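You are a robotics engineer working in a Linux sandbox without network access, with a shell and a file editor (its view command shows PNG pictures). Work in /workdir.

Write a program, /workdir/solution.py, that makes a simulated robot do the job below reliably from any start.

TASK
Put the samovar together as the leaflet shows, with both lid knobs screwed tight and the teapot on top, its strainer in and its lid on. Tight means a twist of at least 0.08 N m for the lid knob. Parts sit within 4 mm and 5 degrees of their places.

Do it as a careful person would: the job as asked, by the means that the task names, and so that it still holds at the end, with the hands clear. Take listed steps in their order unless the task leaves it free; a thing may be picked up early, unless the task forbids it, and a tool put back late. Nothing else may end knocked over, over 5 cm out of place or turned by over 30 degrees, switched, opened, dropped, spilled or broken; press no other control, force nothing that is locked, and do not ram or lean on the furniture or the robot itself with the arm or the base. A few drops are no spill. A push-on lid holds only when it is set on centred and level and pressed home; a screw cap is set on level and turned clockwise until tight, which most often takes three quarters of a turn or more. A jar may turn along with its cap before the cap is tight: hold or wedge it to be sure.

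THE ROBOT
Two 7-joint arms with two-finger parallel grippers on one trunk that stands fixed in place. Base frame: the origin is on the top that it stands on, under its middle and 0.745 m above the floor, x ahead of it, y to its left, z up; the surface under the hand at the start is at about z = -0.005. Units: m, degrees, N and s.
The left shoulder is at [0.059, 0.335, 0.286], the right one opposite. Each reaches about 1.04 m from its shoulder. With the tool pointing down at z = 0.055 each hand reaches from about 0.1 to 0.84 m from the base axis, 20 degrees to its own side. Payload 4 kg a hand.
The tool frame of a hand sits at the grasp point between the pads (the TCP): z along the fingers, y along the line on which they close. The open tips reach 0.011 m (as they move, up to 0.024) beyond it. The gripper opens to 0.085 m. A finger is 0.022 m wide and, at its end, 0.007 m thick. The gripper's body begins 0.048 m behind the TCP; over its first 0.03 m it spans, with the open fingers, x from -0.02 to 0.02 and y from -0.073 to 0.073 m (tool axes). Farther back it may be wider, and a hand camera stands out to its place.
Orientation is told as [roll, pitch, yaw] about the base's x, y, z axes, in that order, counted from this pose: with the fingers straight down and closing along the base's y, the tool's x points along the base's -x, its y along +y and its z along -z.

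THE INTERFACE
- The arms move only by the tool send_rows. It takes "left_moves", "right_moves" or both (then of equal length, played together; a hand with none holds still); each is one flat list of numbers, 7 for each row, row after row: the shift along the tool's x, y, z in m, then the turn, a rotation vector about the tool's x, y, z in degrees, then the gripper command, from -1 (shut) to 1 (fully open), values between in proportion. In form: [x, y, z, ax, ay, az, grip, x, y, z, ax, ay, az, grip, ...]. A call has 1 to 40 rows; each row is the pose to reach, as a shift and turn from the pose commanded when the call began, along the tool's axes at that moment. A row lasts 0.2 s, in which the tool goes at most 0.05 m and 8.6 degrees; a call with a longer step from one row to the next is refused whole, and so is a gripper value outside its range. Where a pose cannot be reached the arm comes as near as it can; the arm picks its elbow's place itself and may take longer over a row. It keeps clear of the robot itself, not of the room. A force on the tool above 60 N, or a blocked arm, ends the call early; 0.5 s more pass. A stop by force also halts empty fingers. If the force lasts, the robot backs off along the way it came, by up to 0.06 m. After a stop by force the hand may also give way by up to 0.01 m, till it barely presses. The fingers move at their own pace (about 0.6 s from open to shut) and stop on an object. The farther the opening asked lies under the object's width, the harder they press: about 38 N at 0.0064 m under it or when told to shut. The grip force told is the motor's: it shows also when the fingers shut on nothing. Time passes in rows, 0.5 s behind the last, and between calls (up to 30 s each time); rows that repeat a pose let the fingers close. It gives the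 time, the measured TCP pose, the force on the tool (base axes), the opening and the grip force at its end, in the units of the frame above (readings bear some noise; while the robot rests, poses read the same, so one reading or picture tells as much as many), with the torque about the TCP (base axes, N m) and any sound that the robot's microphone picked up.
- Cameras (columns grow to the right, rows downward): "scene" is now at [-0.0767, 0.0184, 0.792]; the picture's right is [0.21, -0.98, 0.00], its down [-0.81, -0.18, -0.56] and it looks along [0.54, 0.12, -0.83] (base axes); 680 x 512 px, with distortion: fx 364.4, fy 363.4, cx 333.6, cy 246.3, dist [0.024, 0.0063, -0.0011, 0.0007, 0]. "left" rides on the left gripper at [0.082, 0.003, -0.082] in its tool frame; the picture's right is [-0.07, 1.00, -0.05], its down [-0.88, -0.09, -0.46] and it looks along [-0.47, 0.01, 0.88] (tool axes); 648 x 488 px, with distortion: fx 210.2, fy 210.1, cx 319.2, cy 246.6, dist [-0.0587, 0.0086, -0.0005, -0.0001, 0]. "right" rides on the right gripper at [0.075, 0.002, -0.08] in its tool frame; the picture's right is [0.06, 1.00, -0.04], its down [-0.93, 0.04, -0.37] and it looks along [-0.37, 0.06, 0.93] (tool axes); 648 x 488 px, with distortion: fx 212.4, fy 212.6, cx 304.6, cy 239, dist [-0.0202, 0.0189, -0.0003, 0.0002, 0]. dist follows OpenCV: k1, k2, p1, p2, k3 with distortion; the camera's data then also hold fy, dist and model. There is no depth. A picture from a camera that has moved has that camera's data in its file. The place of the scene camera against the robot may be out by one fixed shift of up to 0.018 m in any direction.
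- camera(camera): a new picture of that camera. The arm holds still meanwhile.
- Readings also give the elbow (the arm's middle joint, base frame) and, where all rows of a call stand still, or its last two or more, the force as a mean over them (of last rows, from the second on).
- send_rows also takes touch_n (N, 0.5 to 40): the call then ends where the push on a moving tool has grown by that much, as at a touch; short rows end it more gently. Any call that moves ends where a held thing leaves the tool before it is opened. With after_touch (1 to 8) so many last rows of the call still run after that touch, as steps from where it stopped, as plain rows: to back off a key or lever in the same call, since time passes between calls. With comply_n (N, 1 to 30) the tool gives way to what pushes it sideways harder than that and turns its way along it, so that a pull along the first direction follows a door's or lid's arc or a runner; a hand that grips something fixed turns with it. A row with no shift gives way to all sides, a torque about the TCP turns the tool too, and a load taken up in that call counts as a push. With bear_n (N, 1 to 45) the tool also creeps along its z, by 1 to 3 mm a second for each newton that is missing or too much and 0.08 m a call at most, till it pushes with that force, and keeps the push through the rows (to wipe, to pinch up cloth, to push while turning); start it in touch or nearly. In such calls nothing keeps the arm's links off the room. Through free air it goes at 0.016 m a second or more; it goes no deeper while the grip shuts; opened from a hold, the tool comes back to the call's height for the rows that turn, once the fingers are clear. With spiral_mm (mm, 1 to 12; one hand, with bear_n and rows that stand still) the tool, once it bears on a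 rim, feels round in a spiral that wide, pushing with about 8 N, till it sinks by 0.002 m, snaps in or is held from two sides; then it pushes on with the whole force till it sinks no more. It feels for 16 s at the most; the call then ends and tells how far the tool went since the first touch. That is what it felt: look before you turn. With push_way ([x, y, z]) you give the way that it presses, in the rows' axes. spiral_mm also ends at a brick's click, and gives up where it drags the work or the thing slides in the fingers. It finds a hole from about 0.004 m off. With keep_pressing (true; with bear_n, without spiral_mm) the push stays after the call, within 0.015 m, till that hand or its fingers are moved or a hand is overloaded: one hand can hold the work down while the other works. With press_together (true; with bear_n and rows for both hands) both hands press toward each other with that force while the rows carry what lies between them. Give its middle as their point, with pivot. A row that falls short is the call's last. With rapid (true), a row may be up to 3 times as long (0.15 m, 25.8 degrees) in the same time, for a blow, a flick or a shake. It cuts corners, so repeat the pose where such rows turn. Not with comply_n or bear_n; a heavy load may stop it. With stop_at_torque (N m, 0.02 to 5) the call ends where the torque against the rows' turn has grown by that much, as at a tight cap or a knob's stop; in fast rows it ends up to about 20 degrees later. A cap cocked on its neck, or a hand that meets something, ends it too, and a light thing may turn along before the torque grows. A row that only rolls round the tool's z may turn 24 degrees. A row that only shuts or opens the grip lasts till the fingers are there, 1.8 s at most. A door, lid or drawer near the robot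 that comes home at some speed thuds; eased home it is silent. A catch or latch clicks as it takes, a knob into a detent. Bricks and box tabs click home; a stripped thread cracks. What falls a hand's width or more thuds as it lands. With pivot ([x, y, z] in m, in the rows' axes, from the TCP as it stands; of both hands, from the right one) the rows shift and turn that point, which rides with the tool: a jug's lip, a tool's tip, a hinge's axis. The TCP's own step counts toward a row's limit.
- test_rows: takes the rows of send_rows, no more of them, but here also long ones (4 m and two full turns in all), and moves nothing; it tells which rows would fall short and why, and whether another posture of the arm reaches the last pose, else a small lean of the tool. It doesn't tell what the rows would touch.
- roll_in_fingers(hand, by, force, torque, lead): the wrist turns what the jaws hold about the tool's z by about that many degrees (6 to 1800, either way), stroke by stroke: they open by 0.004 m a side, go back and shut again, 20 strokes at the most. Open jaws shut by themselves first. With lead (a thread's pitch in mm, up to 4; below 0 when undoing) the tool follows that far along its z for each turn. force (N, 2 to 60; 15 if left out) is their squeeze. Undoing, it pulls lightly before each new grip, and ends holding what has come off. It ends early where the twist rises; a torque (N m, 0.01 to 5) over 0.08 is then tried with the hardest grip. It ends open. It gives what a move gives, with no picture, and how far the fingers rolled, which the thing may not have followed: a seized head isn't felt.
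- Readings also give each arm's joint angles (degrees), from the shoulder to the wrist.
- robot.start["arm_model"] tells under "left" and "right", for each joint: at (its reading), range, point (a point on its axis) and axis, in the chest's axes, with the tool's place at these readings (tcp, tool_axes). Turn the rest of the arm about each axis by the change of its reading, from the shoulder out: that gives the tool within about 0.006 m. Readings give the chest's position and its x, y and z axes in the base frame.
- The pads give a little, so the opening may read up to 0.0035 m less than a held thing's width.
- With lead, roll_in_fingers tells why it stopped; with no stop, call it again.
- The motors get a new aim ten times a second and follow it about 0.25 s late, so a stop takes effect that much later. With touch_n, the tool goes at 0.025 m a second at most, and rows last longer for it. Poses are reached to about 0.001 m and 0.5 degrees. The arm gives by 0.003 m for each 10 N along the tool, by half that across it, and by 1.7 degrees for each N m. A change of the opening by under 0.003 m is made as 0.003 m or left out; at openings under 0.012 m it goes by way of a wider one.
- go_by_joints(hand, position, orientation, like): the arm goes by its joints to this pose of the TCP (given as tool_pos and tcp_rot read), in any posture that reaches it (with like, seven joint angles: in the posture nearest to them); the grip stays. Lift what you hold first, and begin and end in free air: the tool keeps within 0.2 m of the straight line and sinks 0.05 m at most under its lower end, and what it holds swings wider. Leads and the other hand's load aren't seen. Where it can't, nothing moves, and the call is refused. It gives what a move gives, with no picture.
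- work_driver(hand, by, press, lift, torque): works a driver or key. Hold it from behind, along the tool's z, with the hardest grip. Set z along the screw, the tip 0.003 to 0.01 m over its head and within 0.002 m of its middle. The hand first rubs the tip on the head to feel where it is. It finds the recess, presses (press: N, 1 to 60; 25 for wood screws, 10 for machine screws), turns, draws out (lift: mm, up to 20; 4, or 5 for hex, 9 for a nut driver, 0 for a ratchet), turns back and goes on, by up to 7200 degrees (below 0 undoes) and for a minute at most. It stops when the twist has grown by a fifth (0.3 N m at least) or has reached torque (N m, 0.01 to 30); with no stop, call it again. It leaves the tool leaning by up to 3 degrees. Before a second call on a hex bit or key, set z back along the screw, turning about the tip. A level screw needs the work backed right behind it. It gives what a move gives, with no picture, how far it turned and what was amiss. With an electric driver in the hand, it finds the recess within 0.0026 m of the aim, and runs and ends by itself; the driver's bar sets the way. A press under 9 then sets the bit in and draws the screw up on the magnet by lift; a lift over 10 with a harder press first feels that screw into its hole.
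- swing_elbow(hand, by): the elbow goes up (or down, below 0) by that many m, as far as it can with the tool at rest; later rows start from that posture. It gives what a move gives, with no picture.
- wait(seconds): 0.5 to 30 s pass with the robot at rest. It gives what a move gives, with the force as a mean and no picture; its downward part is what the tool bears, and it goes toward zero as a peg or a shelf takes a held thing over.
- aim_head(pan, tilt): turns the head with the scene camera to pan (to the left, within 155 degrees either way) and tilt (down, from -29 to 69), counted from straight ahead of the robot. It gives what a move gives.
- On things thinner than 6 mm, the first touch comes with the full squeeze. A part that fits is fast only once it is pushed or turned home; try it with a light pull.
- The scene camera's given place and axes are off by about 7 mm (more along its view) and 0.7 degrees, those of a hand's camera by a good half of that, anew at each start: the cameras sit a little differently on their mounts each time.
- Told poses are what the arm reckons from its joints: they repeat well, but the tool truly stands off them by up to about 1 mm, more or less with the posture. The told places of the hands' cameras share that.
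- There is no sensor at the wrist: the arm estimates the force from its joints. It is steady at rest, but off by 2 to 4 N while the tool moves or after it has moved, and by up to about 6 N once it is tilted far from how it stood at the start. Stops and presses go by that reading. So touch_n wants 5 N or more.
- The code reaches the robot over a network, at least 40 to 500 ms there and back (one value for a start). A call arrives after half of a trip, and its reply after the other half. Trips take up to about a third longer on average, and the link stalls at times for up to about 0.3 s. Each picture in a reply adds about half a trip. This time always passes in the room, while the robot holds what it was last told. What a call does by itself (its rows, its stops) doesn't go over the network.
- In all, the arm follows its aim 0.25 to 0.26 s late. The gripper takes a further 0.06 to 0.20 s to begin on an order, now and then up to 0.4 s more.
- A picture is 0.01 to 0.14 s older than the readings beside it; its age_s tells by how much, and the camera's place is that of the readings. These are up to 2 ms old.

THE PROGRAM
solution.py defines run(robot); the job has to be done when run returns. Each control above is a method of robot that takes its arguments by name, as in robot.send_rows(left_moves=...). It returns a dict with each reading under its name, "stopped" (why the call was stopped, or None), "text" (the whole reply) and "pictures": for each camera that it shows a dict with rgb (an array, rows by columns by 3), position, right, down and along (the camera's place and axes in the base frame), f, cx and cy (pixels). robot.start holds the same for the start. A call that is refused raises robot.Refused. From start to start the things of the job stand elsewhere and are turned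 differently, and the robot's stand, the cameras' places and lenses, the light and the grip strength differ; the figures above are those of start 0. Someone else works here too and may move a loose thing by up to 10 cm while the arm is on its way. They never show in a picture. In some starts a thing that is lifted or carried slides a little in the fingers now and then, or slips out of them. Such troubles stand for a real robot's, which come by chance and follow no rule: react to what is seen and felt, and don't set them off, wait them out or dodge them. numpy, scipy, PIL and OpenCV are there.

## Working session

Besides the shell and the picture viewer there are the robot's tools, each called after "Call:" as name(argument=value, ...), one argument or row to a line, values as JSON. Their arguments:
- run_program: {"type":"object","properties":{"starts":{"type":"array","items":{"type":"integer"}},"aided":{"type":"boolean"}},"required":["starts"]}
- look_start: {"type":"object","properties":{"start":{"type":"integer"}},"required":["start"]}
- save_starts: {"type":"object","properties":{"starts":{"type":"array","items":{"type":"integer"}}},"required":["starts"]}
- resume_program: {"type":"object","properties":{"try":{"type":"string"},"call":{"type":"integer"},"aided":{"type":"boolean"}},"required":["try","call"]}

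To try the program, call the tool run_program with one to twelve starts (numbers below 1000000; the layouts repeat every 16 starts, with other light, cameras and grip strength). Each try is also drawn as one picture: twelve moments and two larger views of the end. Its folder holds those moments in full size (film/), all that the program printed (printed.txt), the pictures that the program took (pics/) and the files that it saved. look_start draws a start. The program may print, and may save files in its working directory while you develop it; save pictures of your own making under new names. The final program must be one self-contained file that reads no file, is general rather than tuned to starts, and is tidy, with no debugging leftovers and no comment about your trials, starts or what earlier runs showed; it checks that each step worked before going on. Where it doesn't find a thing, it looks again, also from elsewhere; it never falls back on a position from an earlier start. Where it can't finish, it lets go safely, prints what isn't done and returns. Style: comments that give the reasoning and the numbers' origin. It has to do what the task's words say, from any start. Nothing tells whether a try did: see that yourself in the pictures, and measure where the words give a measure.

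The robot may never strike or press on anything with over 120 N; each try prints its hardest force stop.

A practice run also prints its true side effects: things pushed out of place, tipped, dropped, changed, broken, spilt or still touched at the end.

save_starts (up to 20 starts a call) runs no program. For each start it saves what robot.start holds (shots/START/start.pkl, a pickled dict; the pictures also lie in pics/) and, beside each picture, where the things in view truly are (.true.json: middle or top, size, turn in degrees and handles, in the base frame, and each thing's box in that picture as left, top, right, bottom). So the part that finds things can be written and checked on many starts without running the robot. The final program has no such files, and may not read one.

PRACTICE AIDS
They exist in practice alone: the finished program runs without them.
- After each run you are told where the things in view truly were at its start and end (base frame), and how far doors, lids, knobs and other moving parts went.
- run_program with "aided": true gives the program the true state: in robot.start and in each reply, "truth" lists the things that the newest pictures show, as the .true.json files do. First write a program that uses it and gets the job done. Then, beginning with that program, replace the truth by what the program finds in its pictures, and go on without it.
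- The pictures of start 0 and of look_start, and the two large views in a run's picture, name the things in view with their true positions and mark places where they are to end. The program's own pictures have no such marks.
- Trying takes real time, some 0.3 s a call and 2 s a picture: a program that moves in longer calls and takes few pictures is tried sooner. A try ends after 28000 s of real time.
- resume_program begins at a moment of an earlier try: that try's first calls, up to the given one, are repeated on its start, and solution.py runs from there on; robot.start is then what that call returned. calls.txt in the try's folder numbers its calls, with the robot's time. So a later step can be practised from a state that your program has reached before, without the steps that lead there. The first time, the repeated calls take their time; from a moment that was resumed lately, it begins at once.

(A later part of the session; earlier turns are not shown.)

View /workdir/tmp/m0.jpg

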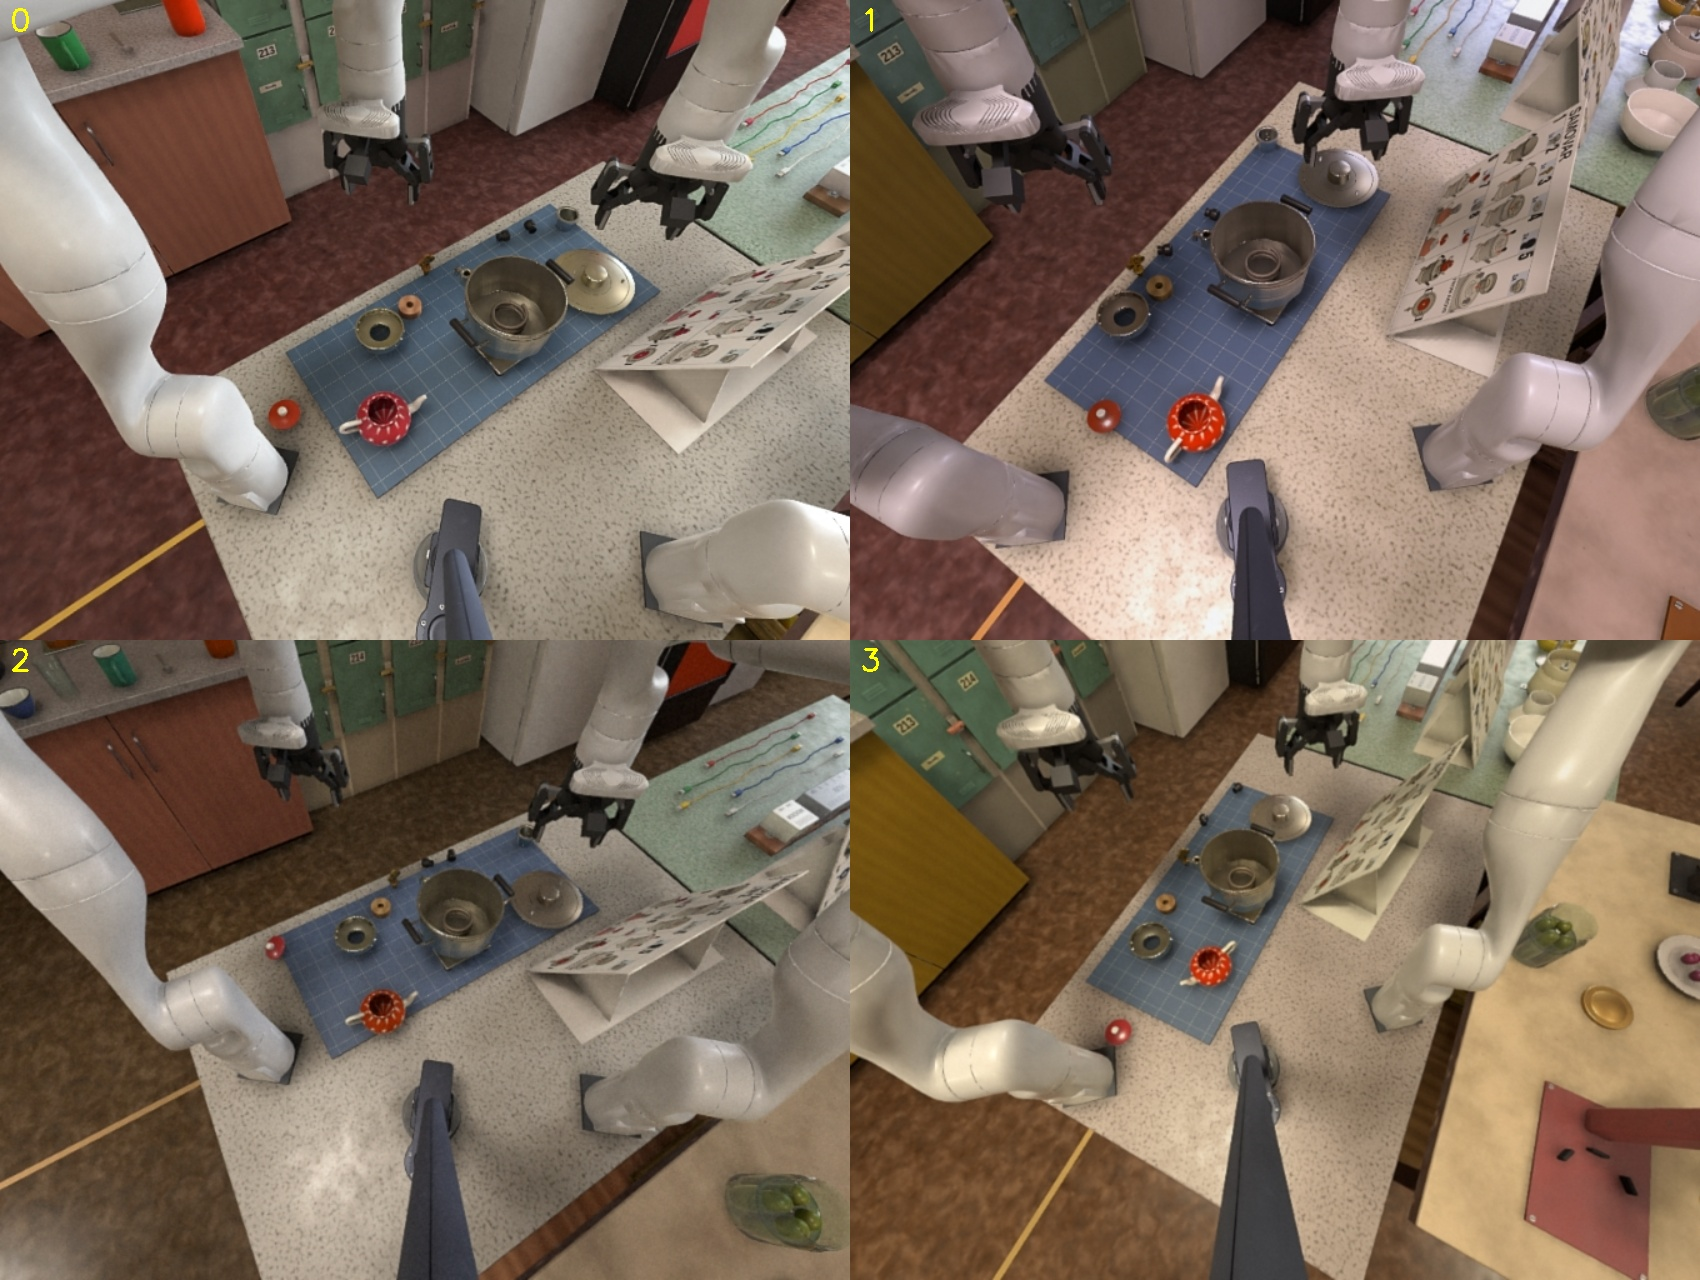

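View /workdir/tmp/m1.jpg

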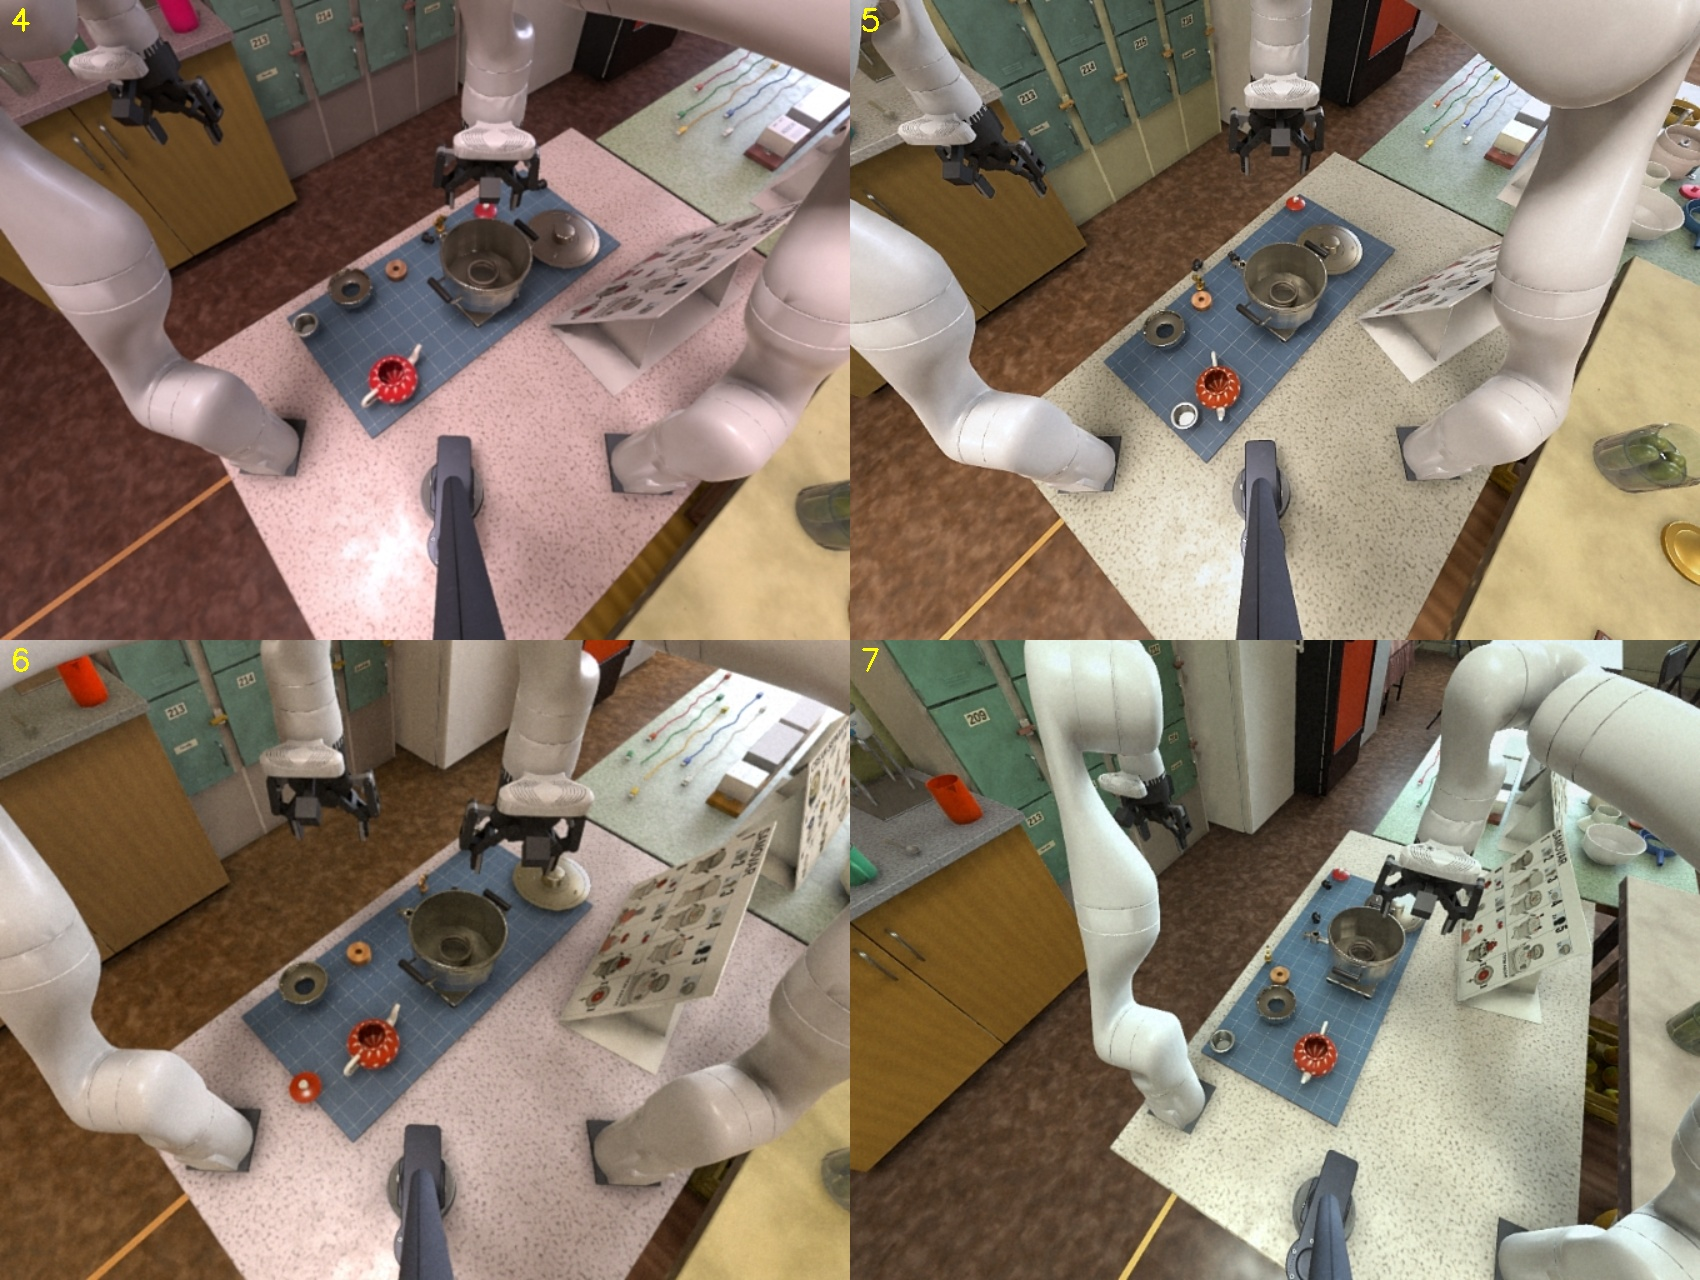

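```bash
cd /workdir && mkdir -p dev && python3 -c "
import pickle,numpy as np
np.set_printoptions(precision=3,suppress=True)
R0=np.diag([-1,1,-1.])
for s in range(16):
    d=pickle.load(open(f'shots/{s}/start.pkl','rb'))
    o=f'{s} scene f {d[\"pictures\"][\"scene\"][\"f\"]} {d[\"pictures\"][\"scene\"][\"position\"]}'
    for h in ['left','right']:
        p=d['pictures'][h]
        o+=f' | {h} f {p[\"f\"]} {R0@(p[\"position\"]-d[h+\"_tool_pos\"])} {R0@p[\"along\"]} {p[\"model\"]} {p[\"dist\"][:2]}'
    print(o)
"
cat > dev/base.py <<'EOF'
import pickle, time
import numpy as np, cv2
from scipy.spatial.transform import Rotation as Rot
np.set_printoptions(precision=4, suppress=True)
R0 = np.diag([-1., 1., -1.])
def rpy2R(rpy): return Rot.from_euler('xyz', rpy, degrees=True).as_matrix() @ R0
def R2rpy(R): return Rot.from_matrix(R @ R0.T).as_euler('xyz', degrees=True)
def Rz(a): return Rot.from_euler('z', a, degrees=True).as_matrix()
def Ry(a): return Rot.from_euler('y', a, degrees=True).as_matrix()
def Rx(a): return Rot.from_euler('x', a, degrees=True).as_matrix()
def unit(v): v=np.asarray(v,float); return v/np.linalg.norm(v)
def down(yaw): return Rz(yaw)@R0
class Arm:
    def __init__(s, robot, name):
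        s.r=robot; s.n=name; s.sync(robot.start); s.g=1.0; s.k=0
        if robot.start[name+'_gripper_width']<0.08: s.g=-1 if robot.start[name+'_finger_force']>5 else robot.start[name+'_gripper_width']/0.0425-1
    def sync(s, rep):
        s.rep=rep; s.p=np.array(rep[s.n+'_tool_pos'],float); s.R=rpy2R(rep[s.n+'_tcp_rot'])
    def rows(s, poses, step=0.04, turn=8.0):
        out=[]; p,R=s.p,s.R
        for (p1,R1,g) in poses:
            rv=Rot.from_matrix(R.T@R1).as_rotvec()
            n=max(1,int(np.ceil(max(np.linalg.norm(p1-p)/step, np.degrees(np.linalg.norm(rv))/turn))))
            for i in range(1,n+1): out.append((p+(p1-p)*i/n, R@Rot.from_rotvec(rv*i/n).as_matrix(), g))
            p,R=p1,R1
        return out
    def send(s, rows, **kw):
        for i in range(0,len(rows),20):
            ch=rows[i:i+20]; flat=[]
            for p,R,g in ch: flat+= list(s.R.T@(p-s.p))+list(Rot.from_matrix(s.R.T@R).as_rotvec(degrees=True))+[g]
            rep=s.r.send_rows(**{s.n+'_moves':[float(x) for x in flat]},**kw)
            s.rep=rep; s.g=ch[-1][2]
            if rep['stopped'] or 'bear_n' in kw or 'comply_n' in kw or np.linalg.norm(np.array(rep[s.n+'_tool_pos'])-ch[-1][0])>0.004:
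                print(s.n,'stopped',rep['stopped'], 'aim',ch[-1][0],'at',rep[s.n+'_tool_pos']); s.sync(rep); return rep
            s.p,s.R=ch[-1][0],ch[-1][1]
        return rep
    def move(s,p=None,R=None,g=None,step=0.04,turn=8.0,**kw):
        return s.send(s.rows([(s.p if p is None else np.array(p,float), s.R if R is None else R, s.g if g is None else g)],step,turn),**kw)
    def grip(s,w):
        g=float(np.clip(w/0.0425-1,-1,1))
        return s.send([(s.p,s.R,g)]*2)
    def joints(s,p,R,like=None):
        kw={} if like is None else {'like':[float(x) for x in like]}
        rep=s.r.go_by_joints(hand=s.n,position=[float(x) for x in p],orientation=[float(x) for x in R2rpy(R)],**kw); s.sync(rep); return rep
    def mount(s):
        st=s.r.start
        if s.n not in st.get('pictures',{}): 
            st=dict(s.rep); st['pictures']=s.r.camera(camera=s.n)['pictures']
        c=st['pictures'][s.n]; R=rpy2R(st[s.n+'_tcp_rot'])
        s.ct=R.T@(c['position']-st[s.n+'_tool_pos']); s.cR=R.T@np.array([c['right'],c['down'],c['along']]).T
    def campose(s,pos,along,downv):
        z=unit(along); x=unit(np.cross(downv,z)); y=np.cross(z,x)
        R=Rot.from_matrix(np.array([x,y,z]).T@s.cR.T).as_matrix()
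        return np.array(pos)-R@s.ct,R
    def snap(s,tag,cam=None):
        rep=s.r.camera(camera=cam or s.n); c=dict(rep['pictures'][cam or s.n]); c['truth']=rep.get('truth'); 
        c['read']={k:v for k,v in s.rep.items() if k not in('pictures','truth')}
        pickle.dump(c,open(f'{tag}.pkl','wb')); return c
    def say(s,tag=''):
        r=s.rep; print(tag,s.n,'t',r['t'],r[s.n+'_tool_pos'],r[s.n+'_tcp_rot'],'F',r[s.n+'_force'],'T',r[s.n+'_ft_torque'],'w',r[s.n+'_gripper_width'],r[s.n+'_finger_force'],'q',r[s.n+'_joint angles'],r['stopped'])
def things(rep):
    d={}
    for t in rep['truth']['things'] if isinstance(rep['truth'],dict) else rep['truth']:
        d.setdefault(t['name'],[]).append(t)
    return d
EOF
cat > dev/e1.py <<'EOF'
def run(robot):
    print(robot.start['truth'])
    T=things(robot.start)
    L=Arm(robot,'left'); R=Arm(robot,'right'); L.mount(); R.mount()
    lf=T['samovar leaflet'][0]; c=np.array(lf['centre']); yaw=lf['yaw']
    ex=Rz(yaw)@[1,0,0]; nh=Rz(yaw-90)@[1,0,0]
    tilt=np.radians(35); n=nh*np.cos(tilt)+np.array([0,0,1])*np.sin(tilt); up=-nh*np.sin(tilt)+np.array([0,0,1])*np.cos(tilt)
    L.move(L.p+[0,0.2,0.05]); print(L.rep['text']); print(L.rep.keys(), L.rep['pictures'].keys())
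    R.move(R.p+[0,0,0.12])
    v=unit(nh*0.6+np.array([0,0,0.8]))
    k=0
    for a,b,d in [(0,0.0,0.3),(-0.12,0.07,0.18),(0,0.07,0.18),(0.12,0.07,0.18),(0.12,-0.06,0.18),(0,-0.06,0.18),(-0.12,-0.06,0.18)]:
        tgt=c+ex*a+up*b
        p,Rr=R.campose(tgt+v*d,-v,-up)
        t0=time.time()
        if k==0: R.joints(p,Rr)
        else: R.move(p,Rr)
        R.say(); t1=time.time()
        R.snap(f'leaf{k}'); k+=1; print(t1-t0,time.time()-t1)
    rep=robot.camera(camera='scene'); print(rep.keys(), rep['text'])
EOF
cat dev/base.py dev/e1.py > solution.py
```

```text
0 scene f 364.4 [-0.077  0.018  0.792] | left f 210.2 [ 0.083  0.005 -0.081] [-0.467  0.014  0.884] radial [-0.059  0.009] | right f 212.4 [ 0.074  0.002 -0.079] [-0.369  0.061  0.927] radial [-0.02   0.019]
1 scene f 376.6 [-0.082 -0.009  0.786] | left f 336.2 [ 0.082  0.003 -0.083] [-0.384  0.001  0.923] radial [-0.055 -0.013] | right f 224.7 [ 0.083 -0.004 -0.08 ] [-0.468 -0.028  0.883] radial [-0.069  0.032]
2 scene f 308.6 [-0.083  0.011  0.785] | left f 251.7 [ 0.084 -0.004 -0.083] [-0.423 -0.045  0.905] radial [-0.018 -0.006] | right f 252.3 [ 0.079 -0.005 -0.082] [-0.501  0.038  0.865] radial [-0.005 -0.01 ]
3 scene f 282.5 [-0.09  -0.016  0.78 ] | left f 193.1 [ 0.077  0.007 -0.082] [-0.423 -0.017  0.906] radial [-0.015  0.006] | right f 249.8 [ 0.08   0.004 -0.077] [-0.442 -0.057  0.895] radial [-0.013 -0.008]
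4 scene f 331.7 [-0.08   0.005  0.787] | left f 264.2 [ 0.075 -0.003 -0.078] [-0.413 -0.04   0.91 ] radial [-0.009 -0.01 ] | right f 190.6 [ 0.079  0.001 -0.082] [-0.411 -0.059  0.91 ] radial [-0.022  0.014]
5 scene f 297.8 [-0.08  -0.003  0.787] | left f 182.3 [ 0.083  0.001 -0.083] [-0.508 -0.056  0.86 ] radial [-0.024  0.005] | right f 289.0 [ 0.076 -0.001 -0.079] [-0.499  0.043  0.865] radial [-0.009 -0.017]
6 scene f 361.5 [-0.078  0.003  0.789] | left f 204.2 [ 0.079  0.003 -0.08 ] [-0.442 -0.062  0.895] radial [-0.071  0.023] | right f 203.8 [ 0.087  0.006 -0.081] [-0.372 -0.029  0.928] radial [-0.062  0.021]
7 scene f 308.8 [-0.076  0.036  0.799] | left f 205.6 [ 0.078  0.002 -0.077] [-0.36   0.036  0.932] radial [-0.049  0.021] | right f 160.3 [ 0.079  0.005 -0.081] [-0.504 -0.064  0.861] radial [0.006 0.004]
8 scene f 295.0 [-0.08   0.028  0.791] | left f 241.0 [ 0.082 -0.002 -0.082] [-0.474 -0.012  0.88 ] radial [-0.012 -0.006] | right f 188.1 [ 0.078  0.002 -0.077] [-0.504 -0.061  0.862] radial [-0.002  0.001]
9 scene f 370.8 [-0.08  -0.007  0.787] | left f 233.8 [ 0.083  0.002 -0.077] [-0.467  0.014  0.884] radial [-0.039  0.03 ] | right f 200.2 [ 0.08   0.004 -0.077] [-0.449 -0.021  0.893] radial [-0.012  0.016]
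10 scene f 315.1 [-0.081 -0.002  0.786] | left f 198.6 [ 0.081 -0.002 -0.078] [-0.371 -0.025  0.928] radial [-0.009 -0.003] | right f 191.0 [ 0.077  0.002 -0.08 ] [-0.492 -0.008  0.87 ] radial [-0.009  0.006]
11 scene f 322.0 [-0.078  0.004  0.789] | left f 183.3 [ 0.084  0.    -0.077] [-0.467 -0.024  0.884] radial [-0.029  0.013] | right f 157.1 [ 0.08  -0.004 -0.081] [-0.483  0.005  0.875] radial [0.004 0.003]
12 scene f 322.2 [-0.081  0.013  0.787] | left f 334.3 [ 0.085  0.002 -0.082] [-0.413  0.052  0.909] radial [-0.065 -0.009] | right f 168.0 [ 0.081  0.003 -0.08 ] [-0.453 -0.026  0.891] radial [-0.006  0.001]
13 scene f 329.0 [-0.08   0.019  0.789] | left f 264.7 [ 0.084  0.001 -0.082] [-0.374  0.017  0.927] radial [-0.072  0.005] | right f 205.2 [ 0.081 -0.004 -0.083] [-0.461 -0.038  0.887] radial [-0.071  0.015]
14 scene f 280.3 [-0.08   0.006  0.787] | left f 227.6 [ 0.085 -0.001 -0.079] [-0.472  0.047  0.88 ] radial [-0.031 -0.002] | right f 221.4 [ 0.081 -0.004 -0.08 ] [-0.43   0.041  0.902] radial [-0.071  0.011]
15 scene f 376.2 [-0.084 -0.012  0.784] | left f 170.5 [ 0.079 -0.002 -0.077] [-0.446 -0.017  0.895] radial [-0.01   0.009] | right f 212.8 [ 0.081 -0.003 -0.079] [-0.43   0.007  0.902] radial [-0.063  0.025]
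```

Call:
run_program(
  starts=[2],
  aided=true,
)

```text
start 2: the program crashed; ended at 4 s after 3 calls; force stops 0; side effects: none; picture: runs/002_start2/film.png
truly, at the start (base frame, m): tap handle middle [0.516, 0.159, 0.032], turned -39.0 degrees; samovar lid middle [0.53, -0.218, 0.018], turned -35.0 degrees; samovar crown middle [0.34, 0.215, 0.025], turned 107.0 degrees; dotted teapot middle [0.175, 0.123, 0.036], turned -60.0 degrees; tea strainer middle [0.719, -0.163, 0.019], turned 169.0 degrees; teapot lid middle [0.299, 0.402, 0.011], turned 174.0 degrees; lid knob middle [0.604, 0.087, 0.006], turned 74.0 degrees; lid knob middle [0.633, 0.027, 0.012], turned 8.0 degrees; samovar body middle [0.407, 0.017, 0.08], turned 129.0 degrees; wooden block middle [0.442, 0.18, 0.01], turned -141.0 degrees; samovar leaflet middle [0.377, -0.399, 0.123], turned 127.0 degrees; blue board middle [0.426, 0.032, -0.005], turned 129.0 degrees
truly, at the end (base frame, m): tap handle middle [0.516, 0.159, 0.032], turned -39.0 degrees; samovar lid middle [0.53, -0.218, 0.018], turned -35.0 degrees; samovar crown middle [0.34, 0.215, 0.025], turned 107.0 degrees; dotted teapot middle [0.175, 0.123, 0.036], turned -60.0 degrees; tea strainer middle [0.719, -0.163, 0.019], turned 169.0 degrees; teapot lid middle [0.299, 0.402, 0.011], turned 174.0 degrees; lid knob middle [0.604, 0.087, 0.006], turned 74.0 degrees; lid knob middle [0.633, 0.027, 0.012], turned 8.0 degrees; samovar body middle [0.407, 0.017, 0.08], turned 129.0 degrees; samovar leaflet middle [0.377, -0.399, 0.123], turned 127.0 degrees
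0.243, 0.16], 'yaw': 129.0, 'tilt': 0, 'foot_top_z': [0.0, 0.16]}, {'name': 'wooden block', 'centre': [0.442, 0.18, 0.01], 'size': [0.05, 0.05, 0.02], 'yaw': -141.0, 'tilt': 0, 'foot_top_z': [0.0, 0.02]}, {'name': 'samovar leaflet', 'centre': [0.377, -0.399, 0.123], 'size': [0.42, 0.193, 0.265], 'yaw': 127.0, 'tilt': 0, 'foot_top_z': [-0.009, 0.256]}, {'name': 'blue board', 'centre': [0.426, 0.032, -0.005], 'size': [0.72, 0.33, 0.009], 'yaw': 129.0, 'tilt': 0, 'foot_top_z': [-0.009, 0.0]}]
t: 2.6
left_tool_pos: [0.462, 0.4847, 0.3544]
left_tcp_rot: [0.0, 0.0, 0.0]
left_force: [0.7, -0.8, 0.2]
left_ft_torque: [0.11, 0.1, -0.03]
left_gripper_width: 0.0851
left_finger_force: 0.0
left_joint angles: [-63.1, 33.1, -76.0, 77.0, 32.0, 93.4, 171.9]
left_elbow: [0.152, 0.535, 0.6421]
right_tool_pos: [0.4304, -0.165, 0.3032]
right_tcp_rot: [-0.1, -0.2, 0.4]
right_force: [0.1, 0.0, 0.0]
right_ft_torque: [0.0, 0.02, -0.01]
right_gripper_width: 0.0851
right_finger_force: 0.1
right_joint angles: [-2.9, 17.3, -36.1, 90.3, 10.6, 75.7, 145.9]
right_elbow: [0.181, -0.3427, 0.689]
left joints allow a turn about the tool's z of: [20.0, -360.0]
chest position: [0.0, -0.0001, 0.2857]
chest axes: [[1.0, 0.0, 0.0], [0.0, 1.0, 0.0], [0.0, 0.0, 1.0]]
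head pan, tilt: [8.3, 61.3]
dict_keys(['stopped', 'text', 't', 'left_tool_pos', 'left_tcp_rot', 'left_force', 'left_ft_torque', 'left_gripper_width', 'left_finger_force', 'left_joint angles', 'left_elbow', 'right_tool_pos', 'right_tcp_rot', 'right_force', 'right_ft_torque', 'right_gripper_width', 'right_finger_force', 'right_joint angles', 'right_elbow', "left joints allow a turn about the tool's z of", 'chest position', 'chest axes', 'head pan, tilt', 'truth', 'pictures']) dict_keys([])
Traceback (most recent call last):
  File "solution.py", line 81, in run
    if k==0: R.joints(p,Rr)
             ~~~~~~~~^^^^^^
  File "solution.py", line 44, in joints
    rep=s.r.go_by_joints(hand=s.n,position=[float(x) for x in p],orientation=[float(x) for x in R2rpy(R)],**kw); s.sync(rep); return rep
Refused: it found no way there; nothing moved
```

```bash
cd /workdir && sed -i 's/R.campose(tgt+v\*d,-v,-up)/R.campose(tgt+v*d,-v,up)/; s/tgt=c+ex\*a+up\*b/tgt=c+ex*a+up*(b+0.04)/' dev/e1.py && sed -i '/print(robot.start/d; s/; print(L.rep\[.text.\]).*$//' dev/e1.py && cat dev/base.py dev/e1.py > solution.py
```

```text
(no output)
```

Call:
run_program(
  starts=[2],
  aided=true,
)

```text
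start 2: the program ran to its end; ended at 22 s after 17 calls; force stops 0; side effects: none; picture: runs/003_start2/film.png
truly, at the start (base frame, m): tap handle middle [0.516, 0.159, 0.032], turned -39.0 degrees; samovar lid middle [0.53, -0.218, 0.018], turned -35.0 degrees; samovar crown middle [0.34, 0.215, 0.025], turned 107.0 degrees; dotted teapot middle [0.175, 0.123, 0.036], turned -60.0 degrees; tea strainer middle [0.719, -0.163, 0.019], turned 169.0 degrees; teapot lid middle [0.299, 0.402, 0.011], turned 174.0 degrees; lid knob middle [0.604, 0.087, 0.006], turned 74.0 degrees; lid knob middle [0.633, 0.027, 0.012], turned 8.0 degrees; samovar body middle [0.407, 0.017, 0.08], turned 129.0 degrees; wooden block middle [0.442, 0.18, 0.01], turned -141.0 degrees; samovar leaflet middle [0.377, -0.399, 0.123], turned 127.0 degrees; blue board middle [0.426, 0.032, -0.005], turned 129.0 degrees
truly, at the end (base frame, m): tap handle middle [0.516, 0.159, 0.032], turned -39.0 degrees; samovar lid middle [0.53, -0.218, 0.018], turned -35.0 degrees; samovar crown middle [0.34, 0.215, 0.025], turned 107.0 degrees; dotted teapot middle [0.175, 0.123, 0.036], turned -60.0 degrees; tea strainer middle [0.719, -0.163, 0.019], turned 169.0 degrees; teapot lid middle [0.299, 0.402, 0.011], turned 174.0 degrees; lid knob middle [0.604, 0.087, 0.006], turned 74.0 degrees; lid knob middle [0.633, 0.027, 0.012], turned 8.0 degrees; samovar leaflet middle [0.377, -0.399, 0.123], turned 127.0 degrees
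 right t 9.6 [0.4323, -0.3582, 0.3231] [-1.2, -7.0, -144.8] F [-1.0, -0.6, -0.7] T [0.21, -0.1, 0.25] w 0.0851 0.1 q [16.9, 13.9, 24.3, 88.9, -1.9, 84.4, 42.5] None
5.177312850952148 1.2616925239562988
 right t 11.8 [0.4142, -0.5223, 0.2848] [-1.4, -7.0, -144.7] F [-1.1, -0.1, -0.9] T [0.06, 0.01, 0.28] w 0.0851 0.0 q [-1.9, 18.8, 31.2, 90.6, -3.8, 77.2, 68.4] None
1.5217883586883545 0.853203535079956
 right t 13.8 [0.3417, -0.4259, 0.2846] [-1.1, -7.1, -144.6] F [-0.7, -1.3, -0.1] T [0.24, -0.11, 0.24] w 0.0851 0.0 q [10.4, 4.1, 26.7, 107.4, 3.1, 74.1, 50.6] None
1.3624353408813477 0.8865752220153809
 right t 15.6 [0.2693, -0.3303, 0.2848] [-0.8, -7.0, -144.6] F [0.3, -0.8, -0.1] T [0.04, -0.07, 0.28] w 0.0851 0.0 q [20.2, -7.6, 14.1, 118.1, 4.7, 75.8, 27.7] None
1.2159876823425293 1.0383033752441406
 right t 17.6 [0.3291, -0.2855, 0.1781] [-1.3, -7.2, -144.5] F [-2.1, -1.0, 0.8] T [0.13, -0.38, 0.3] w 0.0851 0.2 q [21.5, 10.9, 12.1, 122.2, -0.3, 54.2, 26.1] None
1.5403330326080322 0.8418776988983154
 right t 19.5 [0.4019, -0.3814, 0.1787] [-1.4, -7.0, -144.6] F [-1.3, 0.1, -0.3] T [0.04, -0.11, 0.27] w 0.0851 0.2 q [9.2, 18.9, 19.1, 111.0, -2.6, 57.0, 46.1] None
1.5163538455963135 0.7555408477783203
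 right t 21.3 [0.4741, -0.4773, 0.1784] [-1.3, -7.0, -144.8] F [-1.1, -0.5, -1.0] T [0.07, -0.07, 0.13] w 0.0851 0.1 q [-3.5, 29.4, 19.6, 94.2, -5.0, 63.0, 58.7] None
1.3447291851043701 1.0726473331451416
dict_keys(['stopped', 'text', 'taken', 'truth', 'pictures']) taken
```

```bash
cd /workdir && ls -R runs/003_start2; cat runs/003_start2/calls.txt | cut -c1-200 | head; python3 -c "
import pickle,numpy as np,cv2,glob
ims=[pickle.load(open(glob.glob(f'runs/003_start2/**/leaf{k}.pkl',recursive=True)[0],'rb'))['rgb'][::-1,::-1,::-1] for k in range(7)]
cv2.imwrite('tmp/l0.png',cv2.resize(ims[0][100:440,80:600],None,fx=3,fy=3,interpolation=cv2.INTER_CUBIC))
cv2.imwrite('tmp/l1.png',np.vstack([cv2.resize(ims[k][130:488,20:648],None,fx=2.5,fy=2.5,interpolation=cv2.INTER_CUBIC) for k in (2,5)]))
"
```

```text
runs/003_start2:
calls.txt
film
film.png
leaf0.pkl
leaf1.pkl
leaf2.pkl
leaf3.pkl
leaf4.pkl
leaf5.pkl
leaf6.pkl
pics
printed.txt
solution.py

runs/003_start2/film:
00_0s.png
01_0s.png
02_10s.png
03_10s.png
04_16s.png
05_16s.png
06_21s.png
07_21s.png
08_22s.png
09_22s.png
10_22s.png
11_22s.png

runs/003_start2/pics:
000_left.json
000_left.png
000_right.json
000_right.png
000_scene.json
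000_scene.png
005_right.json
005_right.png
007_right.json
007_right.png
009_right.json
009_right.png
012_right.json
012_right.png
014_right.json
014_right.png
016_right.json
016_right.png
019_right.json
019_right.png
020_scene.json
020_scene.png
1 1.9 s send_rows
2 3.4 s send_rows
3 9.6 s go_by_joints
4 9.9 s camera
5 11.8 s send_rows
6 12.1 s camera
7 13.8 s send_rows
8 14.1 s camera
9 15.6 s send_rows
10 15.9 s camera
```

View /workdir/tmp/l1.png

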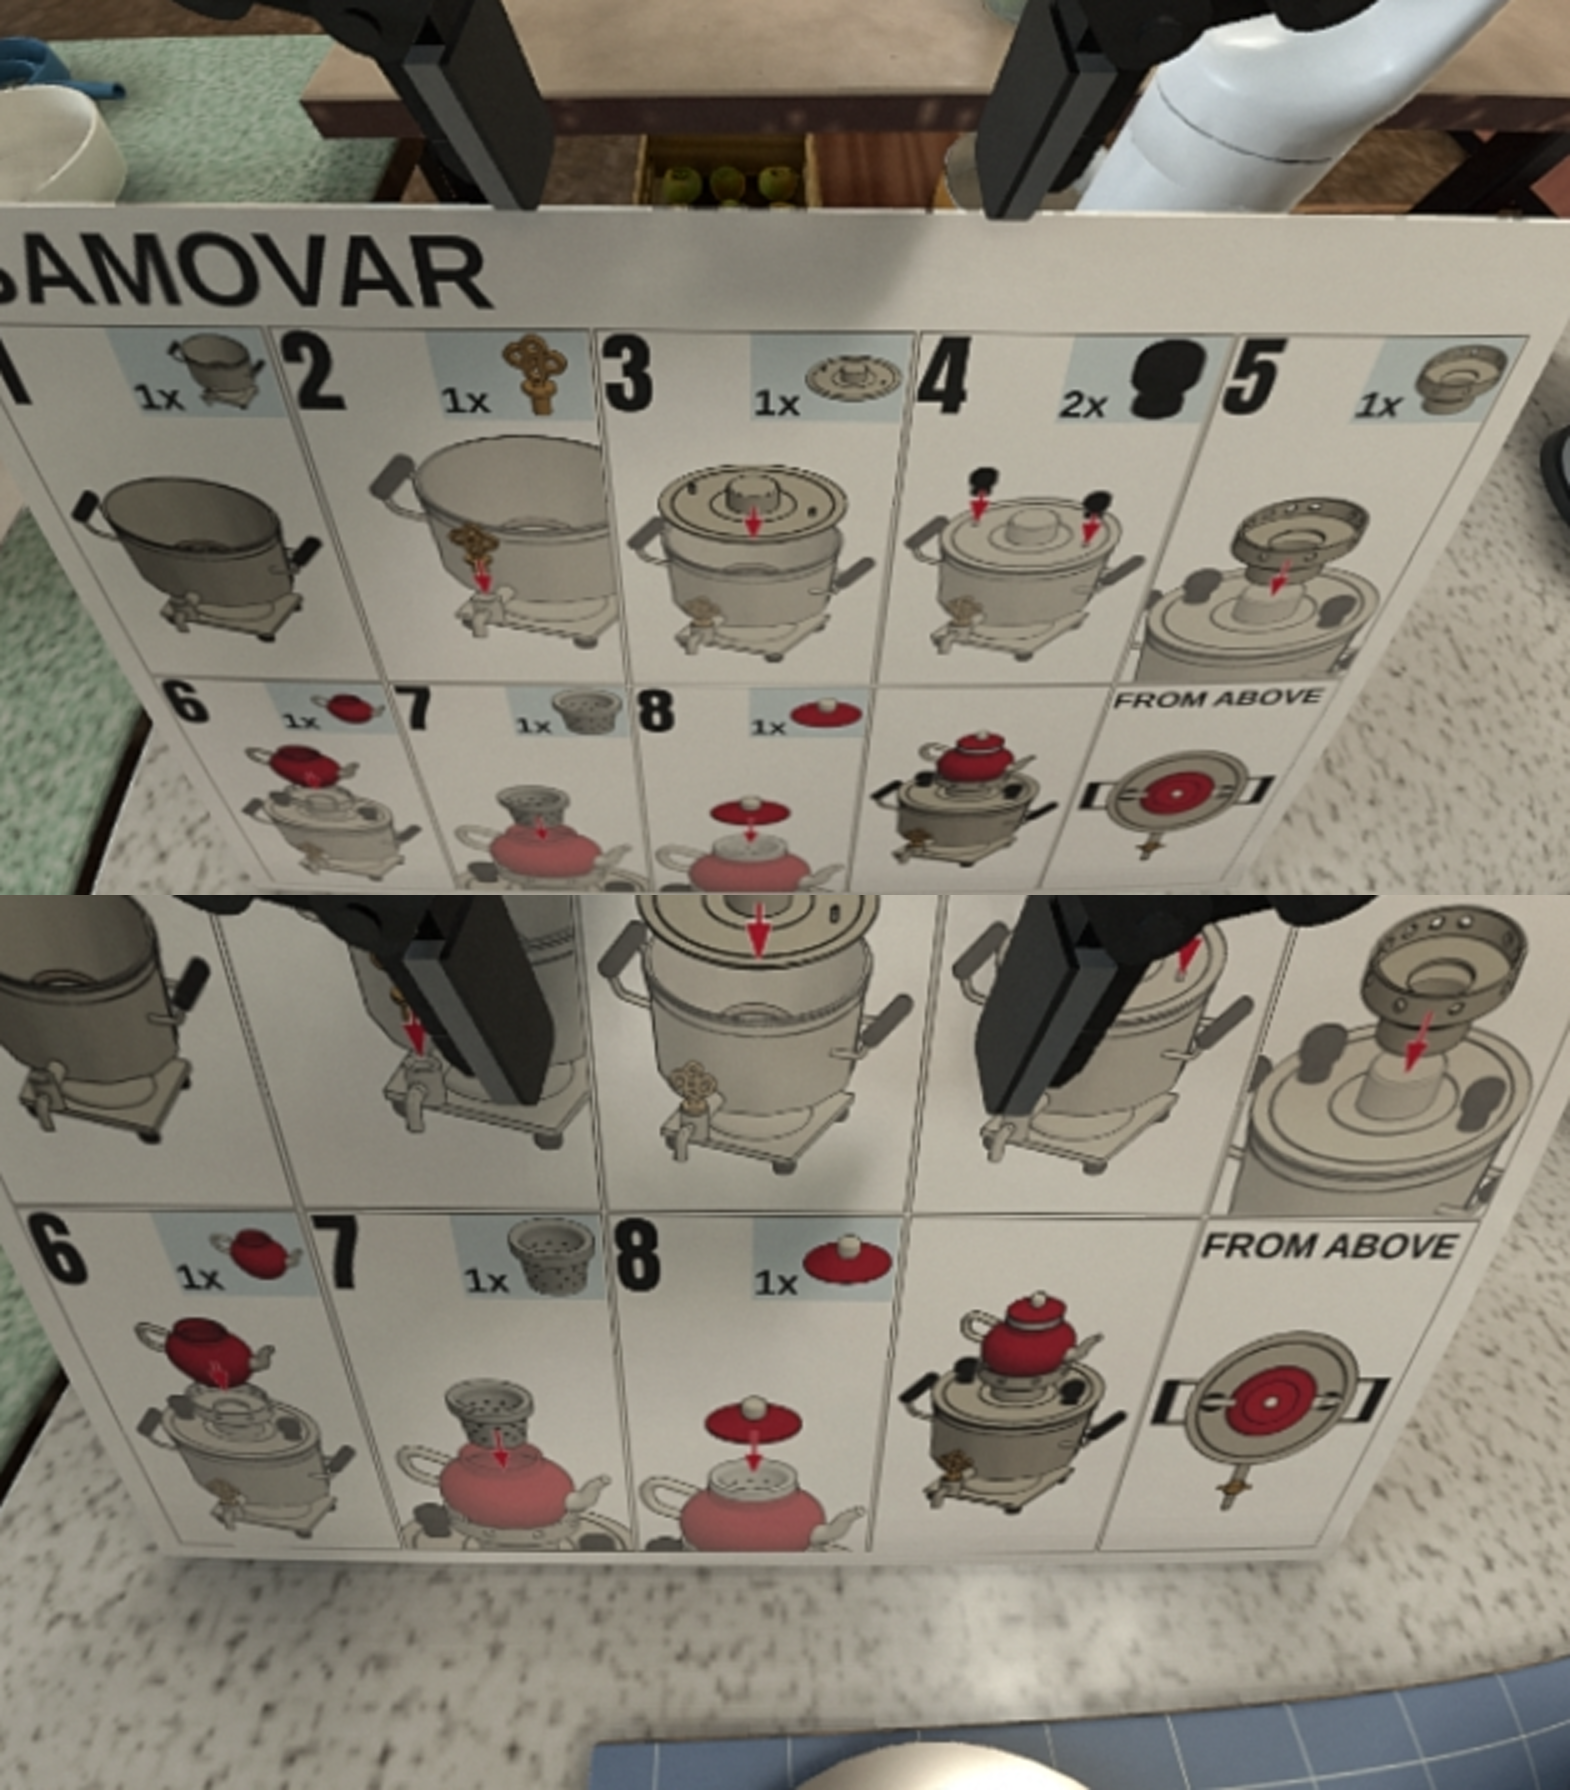

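```bash
cd /workdir && cat > dev/tools.py <<'EOF'
import pickle,numpy as np,cv2,glob
from base import *
def load(p): return pickle.load(open(p,'rb'))
def camR(c): return np.array([c['right'],c['down'],c['along']])
def proj(c,P):
    q=(np.asarray(P,float)-c['position'])@camR(c).T
    x=q[...,0]/q[...,2]; y=q[...,1]/q[...,2]; k1,k2,p1,p2,k3=c['dist']; r=x*x+y*y
    s=1+k1*r+k2*r*r+k3*r**3
    return np.stack([c['f']*(x*s+2*p1*x*y+p2*(r+2*x*x))+c['cx'], c['fy']*(y*s+p1*(r+2*y*y)+2*p2*x*y)+c['cy']],-1)
def plane(c,o,ex,ey,w,h,res):
    u=(np.arange(int(w/res))+.5)*res-w/2; v=(np.arange(int(h/res))+.5)*res-h/2
    P=np.array(o)+u[None,:,None]*np.array(ex)+v[:,None,None]*np.array(ey)
    m=proj(c,P).astype(np.float32)
    return cv2.remap(np.ascontiguousarray(c['rgb'][:,:,::-1]),m[...,0],m[...,1],cv2.INTER_CUBIC)
EOF
cd dev && python3 -c "
from tools import *
c0=np.array([0.377,-0.399,0.123]); ex=Rz(127)@[1,0,0]; nh=Rz(37)@[1,0,0]; t=np.radians(25); up=-nh*np.sin(t)+np.array([0,0,np.cos(t)])
ims=[plane(load(f'../runs/003_start2/leaf{k}.pkl'),c0+nh*0.03+ex*a+up*b,ex,-up,0.24,0.2,0.0003) for k,a,b in [(6,-0.11,-0.02),(4,0.11,-0.02)]]
cv2.imwrite('../tmp/a.png',np.hstack(ims))
"
```

```text
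(no output)
```

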